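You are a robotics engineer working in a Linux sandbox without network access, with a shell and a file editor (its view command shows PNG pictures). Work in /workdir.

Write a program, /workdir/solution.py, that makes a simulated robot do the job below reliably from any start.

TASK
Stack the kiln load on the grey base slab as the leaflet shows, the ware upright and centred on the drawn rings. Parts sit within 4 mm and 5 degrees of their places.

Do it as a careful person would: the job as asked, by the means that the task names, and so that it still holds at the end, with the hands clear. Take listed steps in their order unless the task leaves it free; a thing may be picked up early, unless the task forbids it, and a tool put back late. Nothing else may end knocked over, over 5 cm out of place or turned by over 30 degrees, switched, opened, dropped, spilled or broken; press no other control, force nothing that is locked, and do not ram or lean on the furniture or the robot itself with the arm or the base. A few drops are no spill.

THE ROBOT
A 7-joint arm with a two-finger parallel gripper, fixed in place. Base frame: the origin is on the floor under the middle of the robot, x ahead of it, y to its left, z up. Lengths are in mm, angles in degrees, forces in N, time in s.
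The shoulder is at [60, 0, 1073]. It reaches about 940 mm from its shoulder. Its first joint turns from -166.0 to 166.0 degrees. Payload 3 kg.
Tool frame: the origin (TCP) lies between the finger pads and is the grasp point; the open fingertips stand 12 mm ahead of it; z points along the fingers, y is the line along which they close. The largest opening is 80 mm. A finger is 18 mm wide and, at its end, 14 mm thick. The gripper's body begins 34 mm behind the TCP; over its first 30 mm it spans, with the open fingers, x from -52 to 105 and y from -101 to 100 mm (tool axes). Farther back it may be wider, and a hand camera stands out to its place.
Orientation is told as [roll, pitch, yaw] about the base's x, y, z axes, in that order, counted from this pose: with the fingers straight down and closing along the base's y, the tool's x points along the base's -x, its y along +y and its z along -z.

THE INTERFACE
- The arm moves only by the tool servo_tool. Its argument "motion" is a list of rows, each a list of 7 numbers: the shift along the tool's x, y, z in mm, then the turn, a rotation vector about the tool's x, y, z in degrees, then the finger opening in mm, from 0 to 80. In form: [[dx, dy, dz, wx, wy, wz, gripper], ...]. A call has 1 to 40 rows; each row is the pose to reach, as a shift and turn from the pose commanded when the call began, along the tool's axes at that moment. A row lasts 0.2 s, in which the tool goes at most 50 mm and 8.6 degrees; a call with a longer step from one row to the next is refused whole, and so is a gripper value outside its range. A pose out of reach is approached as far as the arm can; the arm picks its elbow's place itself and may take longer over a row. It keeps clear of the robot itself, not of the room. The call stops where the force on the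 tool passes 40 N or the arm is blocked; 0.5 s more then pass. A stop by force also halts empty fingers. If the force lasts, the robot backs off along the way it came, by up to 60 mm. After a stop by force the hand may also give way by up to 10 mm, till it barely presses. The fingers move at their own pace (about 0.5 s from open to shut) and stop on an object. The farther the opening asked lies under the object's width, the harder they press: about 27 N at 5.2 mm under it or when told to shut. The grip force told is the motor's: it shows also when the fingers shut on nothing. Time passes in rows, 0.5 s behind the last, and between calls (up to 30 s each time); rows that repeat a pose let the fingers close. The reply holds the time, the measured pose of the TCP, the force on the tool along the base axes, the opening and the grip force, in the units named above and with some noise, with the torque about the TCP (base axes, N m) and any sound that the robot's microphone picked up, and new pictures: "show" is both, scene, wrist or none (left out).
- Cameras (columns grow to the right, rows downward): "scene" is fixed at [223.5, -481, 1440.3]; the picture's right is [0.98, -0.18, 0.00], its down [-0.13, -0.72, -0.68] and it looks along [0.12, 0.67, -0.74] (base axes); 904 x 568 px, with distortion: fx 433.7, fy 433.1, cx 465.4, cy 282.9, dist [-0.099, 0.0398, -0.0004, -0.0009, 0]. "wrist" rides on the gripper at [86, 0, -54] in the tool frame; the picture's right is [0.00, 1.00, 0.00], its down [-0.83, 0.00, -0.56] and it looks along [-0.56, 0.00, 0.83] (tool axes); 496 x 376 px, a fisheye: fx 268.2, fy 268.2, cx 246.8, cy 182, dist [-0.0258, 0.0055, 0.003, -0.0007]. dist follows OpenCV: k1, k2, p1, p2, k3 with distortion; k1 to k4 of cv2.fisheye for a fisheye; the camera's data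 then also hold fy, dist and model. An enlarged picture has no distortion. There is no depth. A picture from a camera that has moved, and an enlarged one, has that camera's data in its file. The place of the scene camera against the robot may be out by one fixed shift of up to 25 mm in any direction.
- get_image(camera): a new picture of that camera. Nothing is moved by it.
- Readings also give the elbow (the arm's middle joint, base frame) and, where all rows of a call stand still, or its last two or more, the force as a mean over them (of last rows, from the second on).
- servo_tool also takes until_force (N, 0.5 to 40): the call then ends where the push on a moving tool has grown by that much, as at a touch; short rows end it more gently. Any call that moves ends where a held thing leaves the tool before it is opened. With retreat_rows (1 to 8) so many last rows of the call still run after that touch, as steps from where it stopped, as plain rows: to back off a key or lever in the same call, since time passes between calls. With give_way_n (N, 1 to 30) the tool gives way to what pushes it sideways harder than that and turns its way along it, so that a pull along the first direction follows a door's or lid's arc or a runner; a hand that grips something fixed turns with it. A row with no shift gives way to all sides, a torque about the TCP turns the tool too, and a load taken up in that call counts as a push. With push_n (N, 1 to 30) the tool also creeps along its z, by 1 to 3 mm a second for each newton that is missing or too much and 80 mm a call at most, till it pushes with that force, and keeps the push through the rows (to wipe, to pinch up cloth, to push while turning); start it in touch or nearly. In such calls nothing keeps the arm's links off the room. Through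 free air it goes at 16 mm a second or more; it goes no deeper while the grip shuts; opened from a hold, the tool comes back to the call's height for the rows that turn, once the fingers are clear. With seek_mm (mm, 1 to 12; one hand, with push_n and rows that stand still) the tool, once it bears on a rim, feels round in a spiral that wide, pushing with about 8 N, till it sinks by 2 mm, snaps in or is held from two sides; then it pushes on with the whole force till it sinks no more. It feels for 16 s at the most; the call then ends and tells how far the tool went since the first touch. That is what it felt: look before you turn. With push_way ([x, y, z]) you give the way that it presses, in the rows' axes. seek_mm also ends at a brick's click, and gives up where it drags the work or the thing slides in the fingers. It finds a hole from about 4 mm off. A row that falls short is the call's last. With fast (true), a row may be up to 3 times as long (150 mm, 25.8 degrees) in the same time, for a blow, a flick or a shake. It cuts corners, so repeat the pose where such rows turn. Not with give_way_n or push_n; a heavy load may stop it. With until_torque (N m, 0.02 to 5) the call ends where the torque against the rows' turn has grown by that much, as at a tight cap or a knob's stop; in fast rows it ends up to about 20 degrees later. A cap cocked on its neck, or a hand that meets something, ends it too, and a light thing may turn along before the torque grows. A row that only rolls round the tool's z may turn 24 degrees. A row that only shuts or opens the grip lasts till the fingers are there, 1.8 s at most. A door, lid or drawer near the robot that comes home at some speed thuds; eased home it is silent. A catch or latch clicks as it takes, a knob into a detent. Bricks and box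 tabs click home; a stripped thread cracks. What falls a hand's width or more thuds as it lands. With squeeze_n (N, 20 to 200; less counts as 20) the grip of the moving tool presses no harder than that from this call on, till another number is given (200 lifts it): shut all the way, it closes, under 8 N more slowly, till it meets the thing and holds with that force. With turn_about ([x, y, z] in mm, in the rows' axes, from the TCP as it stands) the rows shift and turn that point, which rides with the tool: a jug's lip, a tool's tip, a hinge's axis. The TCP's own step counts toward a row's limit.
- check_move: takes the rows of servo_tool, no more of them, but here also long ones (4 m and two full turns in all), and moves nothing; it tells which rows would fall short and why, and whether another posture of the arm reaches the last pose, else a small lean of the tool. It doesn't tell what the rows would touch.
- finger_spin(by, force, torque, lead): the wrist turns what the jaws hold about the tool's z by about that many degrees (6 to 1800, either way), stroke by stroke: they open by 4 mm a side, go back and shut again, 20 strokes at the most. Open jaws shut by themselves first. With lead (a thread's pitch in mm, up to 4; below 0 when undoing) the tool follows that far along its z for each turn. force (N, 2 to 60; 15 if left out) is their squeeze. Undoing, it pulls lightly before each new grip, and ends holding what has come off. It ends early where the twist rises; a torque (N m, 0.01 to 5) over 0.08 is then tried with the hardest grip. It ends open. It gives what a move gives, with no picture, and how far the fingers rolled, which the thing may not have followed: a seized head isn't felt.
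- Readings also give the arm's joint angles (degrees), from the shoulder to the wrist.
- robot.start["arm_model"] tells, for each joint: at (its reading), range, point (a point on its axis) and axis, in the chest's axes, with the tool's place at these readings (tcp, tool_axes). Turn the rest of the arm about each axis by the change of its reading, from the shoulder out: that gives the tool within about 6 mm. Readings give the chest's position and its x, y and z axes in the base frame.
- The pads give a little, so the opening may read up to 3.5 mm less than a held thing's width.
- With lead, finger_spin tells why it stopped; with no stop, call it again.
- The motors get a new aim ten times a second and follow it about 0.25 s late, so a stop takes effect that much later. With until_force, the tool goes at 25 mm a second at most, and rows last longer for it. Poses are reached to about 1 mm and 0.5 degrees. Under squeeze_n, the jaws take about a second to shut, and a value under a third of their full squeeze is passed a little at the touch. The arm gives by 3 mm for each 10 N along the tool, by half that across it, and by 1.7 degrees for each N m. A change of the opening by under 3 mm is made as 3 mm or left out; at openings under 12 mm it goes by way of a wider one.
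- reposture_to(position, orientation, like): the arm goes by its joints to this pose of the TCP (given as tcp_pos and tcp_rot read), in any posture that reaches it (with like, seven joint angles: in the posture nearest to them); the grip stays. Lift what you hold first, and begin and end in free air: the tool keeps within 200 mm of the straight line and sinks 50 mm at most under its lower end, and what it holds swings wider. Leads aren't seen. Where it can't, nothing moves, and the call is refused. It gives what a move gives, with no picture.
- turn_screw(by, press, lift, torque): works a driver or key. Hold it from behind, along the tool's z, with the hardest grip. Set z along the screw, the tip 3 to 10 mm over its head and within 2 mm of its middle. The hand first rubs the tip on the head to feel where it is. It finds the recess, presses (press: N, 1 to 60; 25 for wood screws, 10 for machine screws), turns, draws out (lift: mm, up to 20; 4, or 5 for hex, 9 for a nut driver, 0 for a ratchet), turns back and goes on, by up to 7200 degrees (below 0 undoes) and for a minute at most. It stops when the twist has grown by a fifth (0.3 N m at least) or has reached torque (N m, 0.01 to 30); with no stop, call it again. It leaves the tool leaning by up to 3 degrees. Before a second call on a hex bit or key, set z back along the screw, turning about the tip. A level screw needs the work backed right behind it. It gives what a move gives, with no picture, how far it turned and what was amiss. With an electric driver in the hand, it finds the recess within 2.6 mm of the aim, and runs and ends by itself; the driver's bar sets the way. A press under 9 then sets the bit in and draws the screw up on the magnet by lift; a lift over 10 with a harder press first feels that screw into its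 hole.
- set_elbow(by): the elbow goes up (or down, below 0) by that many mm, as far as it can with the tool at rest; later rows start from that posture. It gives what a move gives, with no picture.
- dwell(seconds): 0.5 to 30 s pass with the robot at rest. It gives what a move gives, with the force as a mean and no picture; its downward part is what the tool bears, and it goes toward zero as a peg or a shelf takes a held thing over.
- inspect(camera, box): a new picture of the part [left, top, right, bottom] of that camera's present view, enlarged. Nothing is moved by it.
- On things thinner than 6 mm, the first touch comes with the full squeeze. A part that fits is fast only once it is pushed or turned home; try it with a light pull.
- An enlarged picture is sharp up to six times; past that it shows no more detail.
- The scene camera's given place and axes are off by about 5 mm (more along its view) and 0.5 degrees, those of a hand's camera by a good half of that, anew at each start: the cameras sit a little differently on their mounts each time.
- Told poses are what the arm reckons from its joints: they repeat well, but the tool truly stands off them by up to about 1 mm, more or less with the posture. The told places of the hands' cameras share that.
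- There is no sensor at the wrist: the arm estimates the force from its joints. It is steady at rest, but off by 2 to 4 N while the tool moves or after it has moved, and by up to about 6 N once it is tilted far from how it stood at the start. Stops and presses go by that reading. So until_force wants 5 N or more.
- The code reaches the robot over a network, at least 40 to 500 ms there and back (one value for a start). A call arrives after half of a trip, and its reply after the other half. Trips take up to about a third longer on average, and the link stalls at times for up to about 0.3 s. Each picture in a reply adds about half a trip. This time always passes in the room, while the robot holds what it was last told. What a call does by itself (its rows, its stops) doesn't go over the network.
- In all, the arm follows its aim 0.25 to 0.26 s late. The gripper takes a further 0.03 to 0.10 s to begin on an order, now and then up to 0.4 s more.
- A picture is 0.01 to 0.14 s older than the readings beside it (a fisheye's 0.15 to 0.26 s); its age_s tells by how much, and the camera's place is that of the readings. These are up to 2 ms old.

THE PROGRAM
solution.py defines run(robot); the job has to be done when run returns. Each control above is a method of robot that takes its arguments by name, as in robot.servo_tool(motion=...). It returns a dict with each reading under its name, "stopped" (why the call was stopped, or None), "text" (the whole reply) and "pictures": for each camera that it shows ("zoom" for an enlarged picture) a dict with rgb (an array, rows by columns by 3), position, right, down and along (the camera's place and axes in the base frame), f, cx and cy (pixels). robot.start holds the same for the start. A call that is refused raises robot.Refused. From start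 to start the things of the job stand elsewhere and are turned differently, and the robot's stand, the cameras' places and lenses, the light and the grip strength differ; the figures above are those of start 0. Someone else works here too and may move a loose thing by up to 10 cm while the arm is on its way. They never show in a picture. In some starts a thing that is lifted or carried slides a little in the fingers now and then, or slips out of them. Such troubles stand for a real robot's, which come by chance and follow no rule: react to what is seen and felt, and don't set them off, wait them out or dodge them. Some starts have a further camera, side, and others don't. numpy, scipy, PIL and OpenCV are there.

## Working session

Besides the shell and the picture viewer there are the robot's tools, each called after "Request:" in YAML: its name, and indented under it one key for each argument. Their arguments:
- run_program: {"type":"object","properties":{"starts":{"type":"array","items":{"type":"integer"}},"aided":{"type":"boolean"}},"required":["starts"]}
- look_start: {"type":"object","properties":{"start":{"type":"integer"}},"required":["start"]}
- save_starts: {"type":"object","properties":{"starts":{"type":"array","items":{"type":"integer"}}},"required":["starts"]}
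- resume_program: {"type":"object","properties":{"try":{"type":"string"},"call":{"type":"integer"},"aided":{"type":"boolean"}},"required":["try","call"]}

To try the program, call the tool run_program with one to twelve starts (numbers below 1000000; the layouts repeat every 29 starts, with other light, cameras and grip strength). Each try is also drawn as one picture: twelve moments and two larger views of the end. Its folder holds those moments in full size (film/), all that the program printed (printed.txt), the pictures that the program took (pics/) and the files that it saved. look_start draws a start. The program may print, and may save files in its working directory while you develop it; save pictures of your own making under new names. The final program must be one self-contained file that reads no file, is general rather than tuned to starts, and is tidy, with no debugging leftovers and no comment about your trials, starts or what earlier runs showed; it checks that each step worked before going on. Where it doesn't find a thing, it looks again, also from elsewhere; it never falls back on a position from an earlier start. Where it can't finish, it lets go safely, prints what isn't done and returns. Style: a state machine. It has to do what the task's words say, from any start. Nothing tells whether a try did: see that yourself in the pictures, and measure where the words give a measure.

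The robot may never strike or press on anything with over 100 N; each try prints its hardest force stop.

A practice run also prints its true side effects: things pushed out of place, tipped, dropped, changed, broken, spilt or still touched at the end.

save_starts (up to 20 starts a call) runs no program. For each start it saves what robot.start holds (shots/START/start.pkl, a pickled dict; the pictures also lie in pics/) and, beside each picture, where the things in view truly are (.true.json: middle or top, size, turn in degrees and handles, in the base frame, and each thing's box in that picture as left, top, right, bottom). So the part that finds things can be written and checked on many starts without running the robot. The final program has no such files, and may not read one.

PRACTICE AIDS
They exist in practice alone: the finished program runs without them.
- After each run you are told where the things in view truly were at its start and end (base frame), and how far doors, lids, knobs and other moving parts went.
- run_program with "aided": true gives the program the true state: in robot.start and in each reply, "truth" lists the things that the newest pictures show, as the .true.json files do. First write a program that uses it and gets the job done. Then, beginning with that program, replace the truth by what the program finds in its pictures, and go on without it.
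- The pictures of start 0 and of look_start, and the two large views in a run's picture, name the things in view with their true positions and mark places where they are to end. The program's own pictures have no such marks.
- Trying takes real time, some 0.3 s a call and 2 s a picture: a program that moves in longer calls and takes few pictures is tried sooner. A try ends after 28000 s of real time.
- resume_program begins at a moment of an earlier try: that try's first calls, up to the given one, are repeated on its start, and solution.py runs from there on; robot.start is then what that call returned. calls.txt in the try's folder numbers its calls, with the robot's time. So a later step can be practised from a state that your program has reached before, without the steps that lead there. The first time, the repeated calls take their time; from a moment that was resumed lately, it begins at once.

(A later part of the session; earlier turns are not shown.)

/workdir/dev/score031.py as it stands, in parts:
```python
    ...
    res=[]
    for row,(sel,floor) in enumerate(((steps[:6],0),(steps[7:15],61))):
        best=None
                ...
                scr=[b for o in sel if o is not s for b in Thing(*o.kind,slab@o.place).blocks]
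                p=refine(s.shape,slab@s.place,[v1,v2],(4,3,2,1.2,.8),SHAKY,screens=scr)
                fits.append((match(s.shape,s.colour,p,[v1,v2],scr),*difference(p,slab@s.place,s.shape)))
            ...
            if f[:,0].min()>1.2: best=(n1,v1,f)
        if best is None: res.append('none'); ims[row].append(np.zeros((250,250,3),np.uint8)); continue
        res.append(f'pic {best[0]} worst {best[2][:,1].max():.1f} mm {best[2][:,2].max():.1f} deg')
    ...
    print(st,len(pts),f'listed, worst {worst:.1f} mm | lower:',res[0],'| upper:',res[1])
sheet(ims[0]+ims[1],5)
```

View /workdir/pics/v.png

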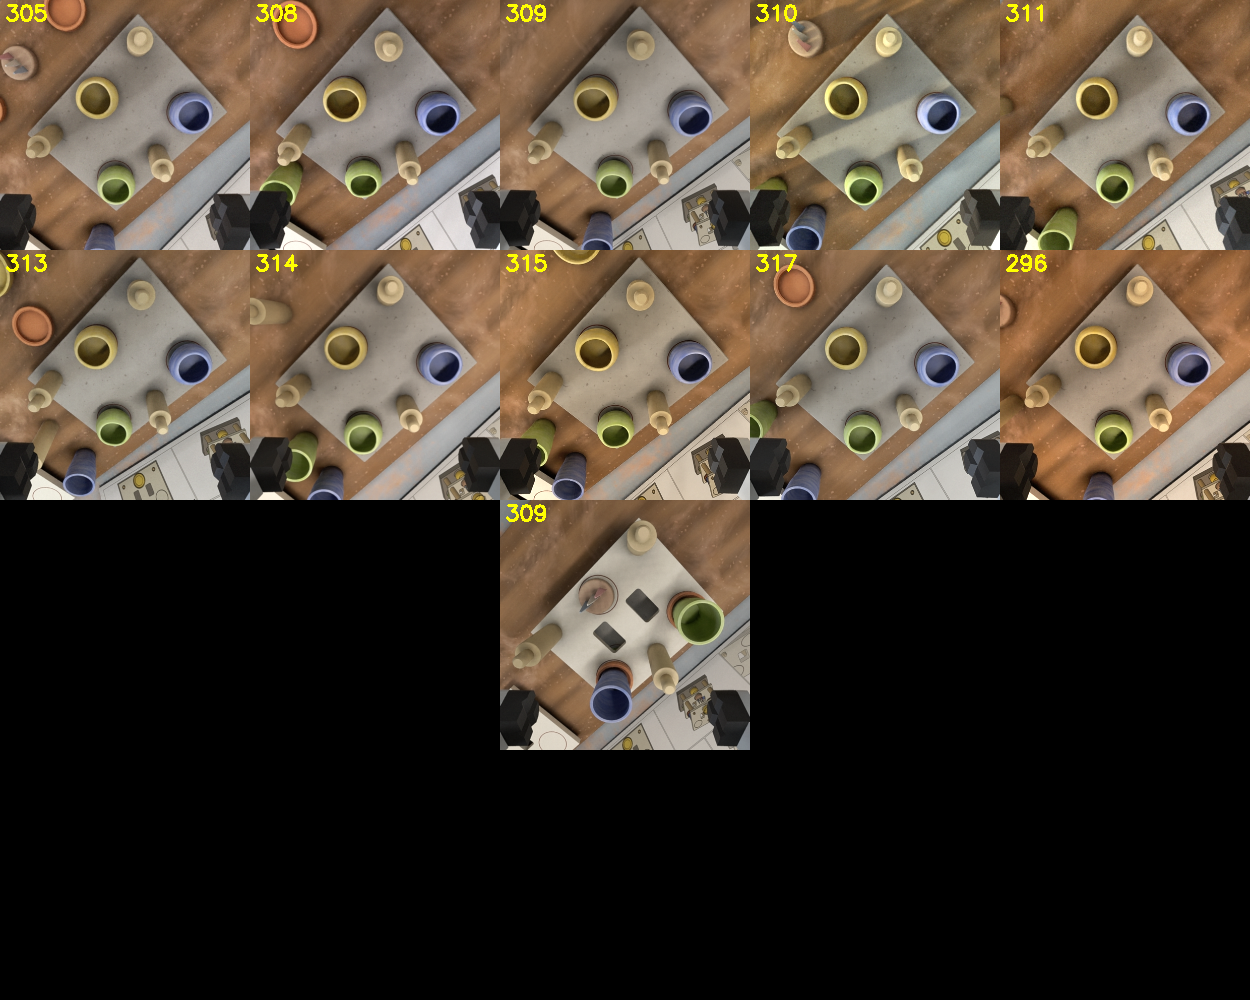

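```bash
cd /workdir && sed -i 's/(steps\[7:15\],61)/([s for s in steps[7:15] if s.shape is not SAUCER],61)/; s/SHAKY,screens/LEVEL,screens/; s/(250,250/(200,200/g; s/sheet(ims\[0\]+ims\[1\],5)/sheet(ims[1],5)/' dev/score031.py && python3 dev/score031.py
```

```text
305 12 listed, worst 1.5 mm | lower: pic 228 worst 2.9 mm 0.0 deg | upper: pic 471 worst 1.7 mm 0.8 deg
308 13 listed, worst 2.0 mm | lower: pic 175 worst 1.2 mm 0.0 deg | upper: pic 376 worst 1.1 mm 0.5 deg
309 15 listed, worst 1.4 mm | lower: pic 184 worst 1.1 mm 0.0 deg | upper: pic 398 worst 1.8 mm 1.2 deg
310 10 listed, worst 1.7 mm | lower: pic 169 worst 1.8 mm 0.0 deg | upper: pic 402 worst 1.5 mm 1.6 deg
311 11 listed, worst 1.9 mm | lower: pic 223 worst 1.2 mm 0.0 deg | upper: pic 422 worst 2.1 mm 0.5 deg
313 15 listed, worst 1.4 mm | lower: pic 164 worst 1.2 mm 0.0 deg | upper: pic 374 worst 1.9 mm 0.0 deg
314 16 listed, worst 1.4 mm | lower: pic 166 worst 1.4 mm 0.0 deg | upper: pic 369 worst 1.3 mm 1.2 deg
315 11 listed, worst 1.5 mm | lower: pic 167 worst 2.6 mm 0.0 deg | upper: pic 379 worst 1.5 mm 0.9 deg
317 11 listed, worst 2.6 mm | lower: pic 170 worst 2.5 mm 0.0 deg | upper: pic 376 worst 2.1 mm 0.7 deg
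296 15 listed, worst 2.2 mm | lower: pic 277 worst 2.2 mm 0.0 deg | upper: pic 497 worst 1.5 mm 0.4 deg
```

View /workdir/pics/v.png

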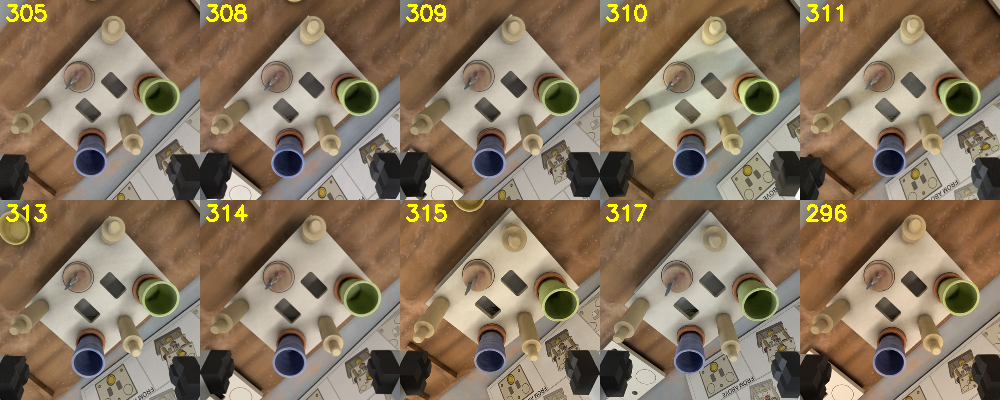

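```bash
cd /workdir && cmp solution.py runs/031_start305/solution.py && echo "solution.py is the version that was run"; grep -n -i "open(\|pickle\|truth\|imread\|imwrite\|trace.txt\|start [0-9]\|trial" solution.py; grep -n "print(" solution.py; tail -3 solution.py
```

```text
solution.py is the version that was run
1505:                print(f"{state.__name__}: {trouble}")
1521:        print("The base slab is not to be seen.")
1574:        print(f"There is no way to bring the {step.name} to its place.")
1715:        print("Not done: " + ", ".join(step.name for step in undone) if undone else "The kiln load is stacked.")

def run(robot):
    Loader(robot).run()
```

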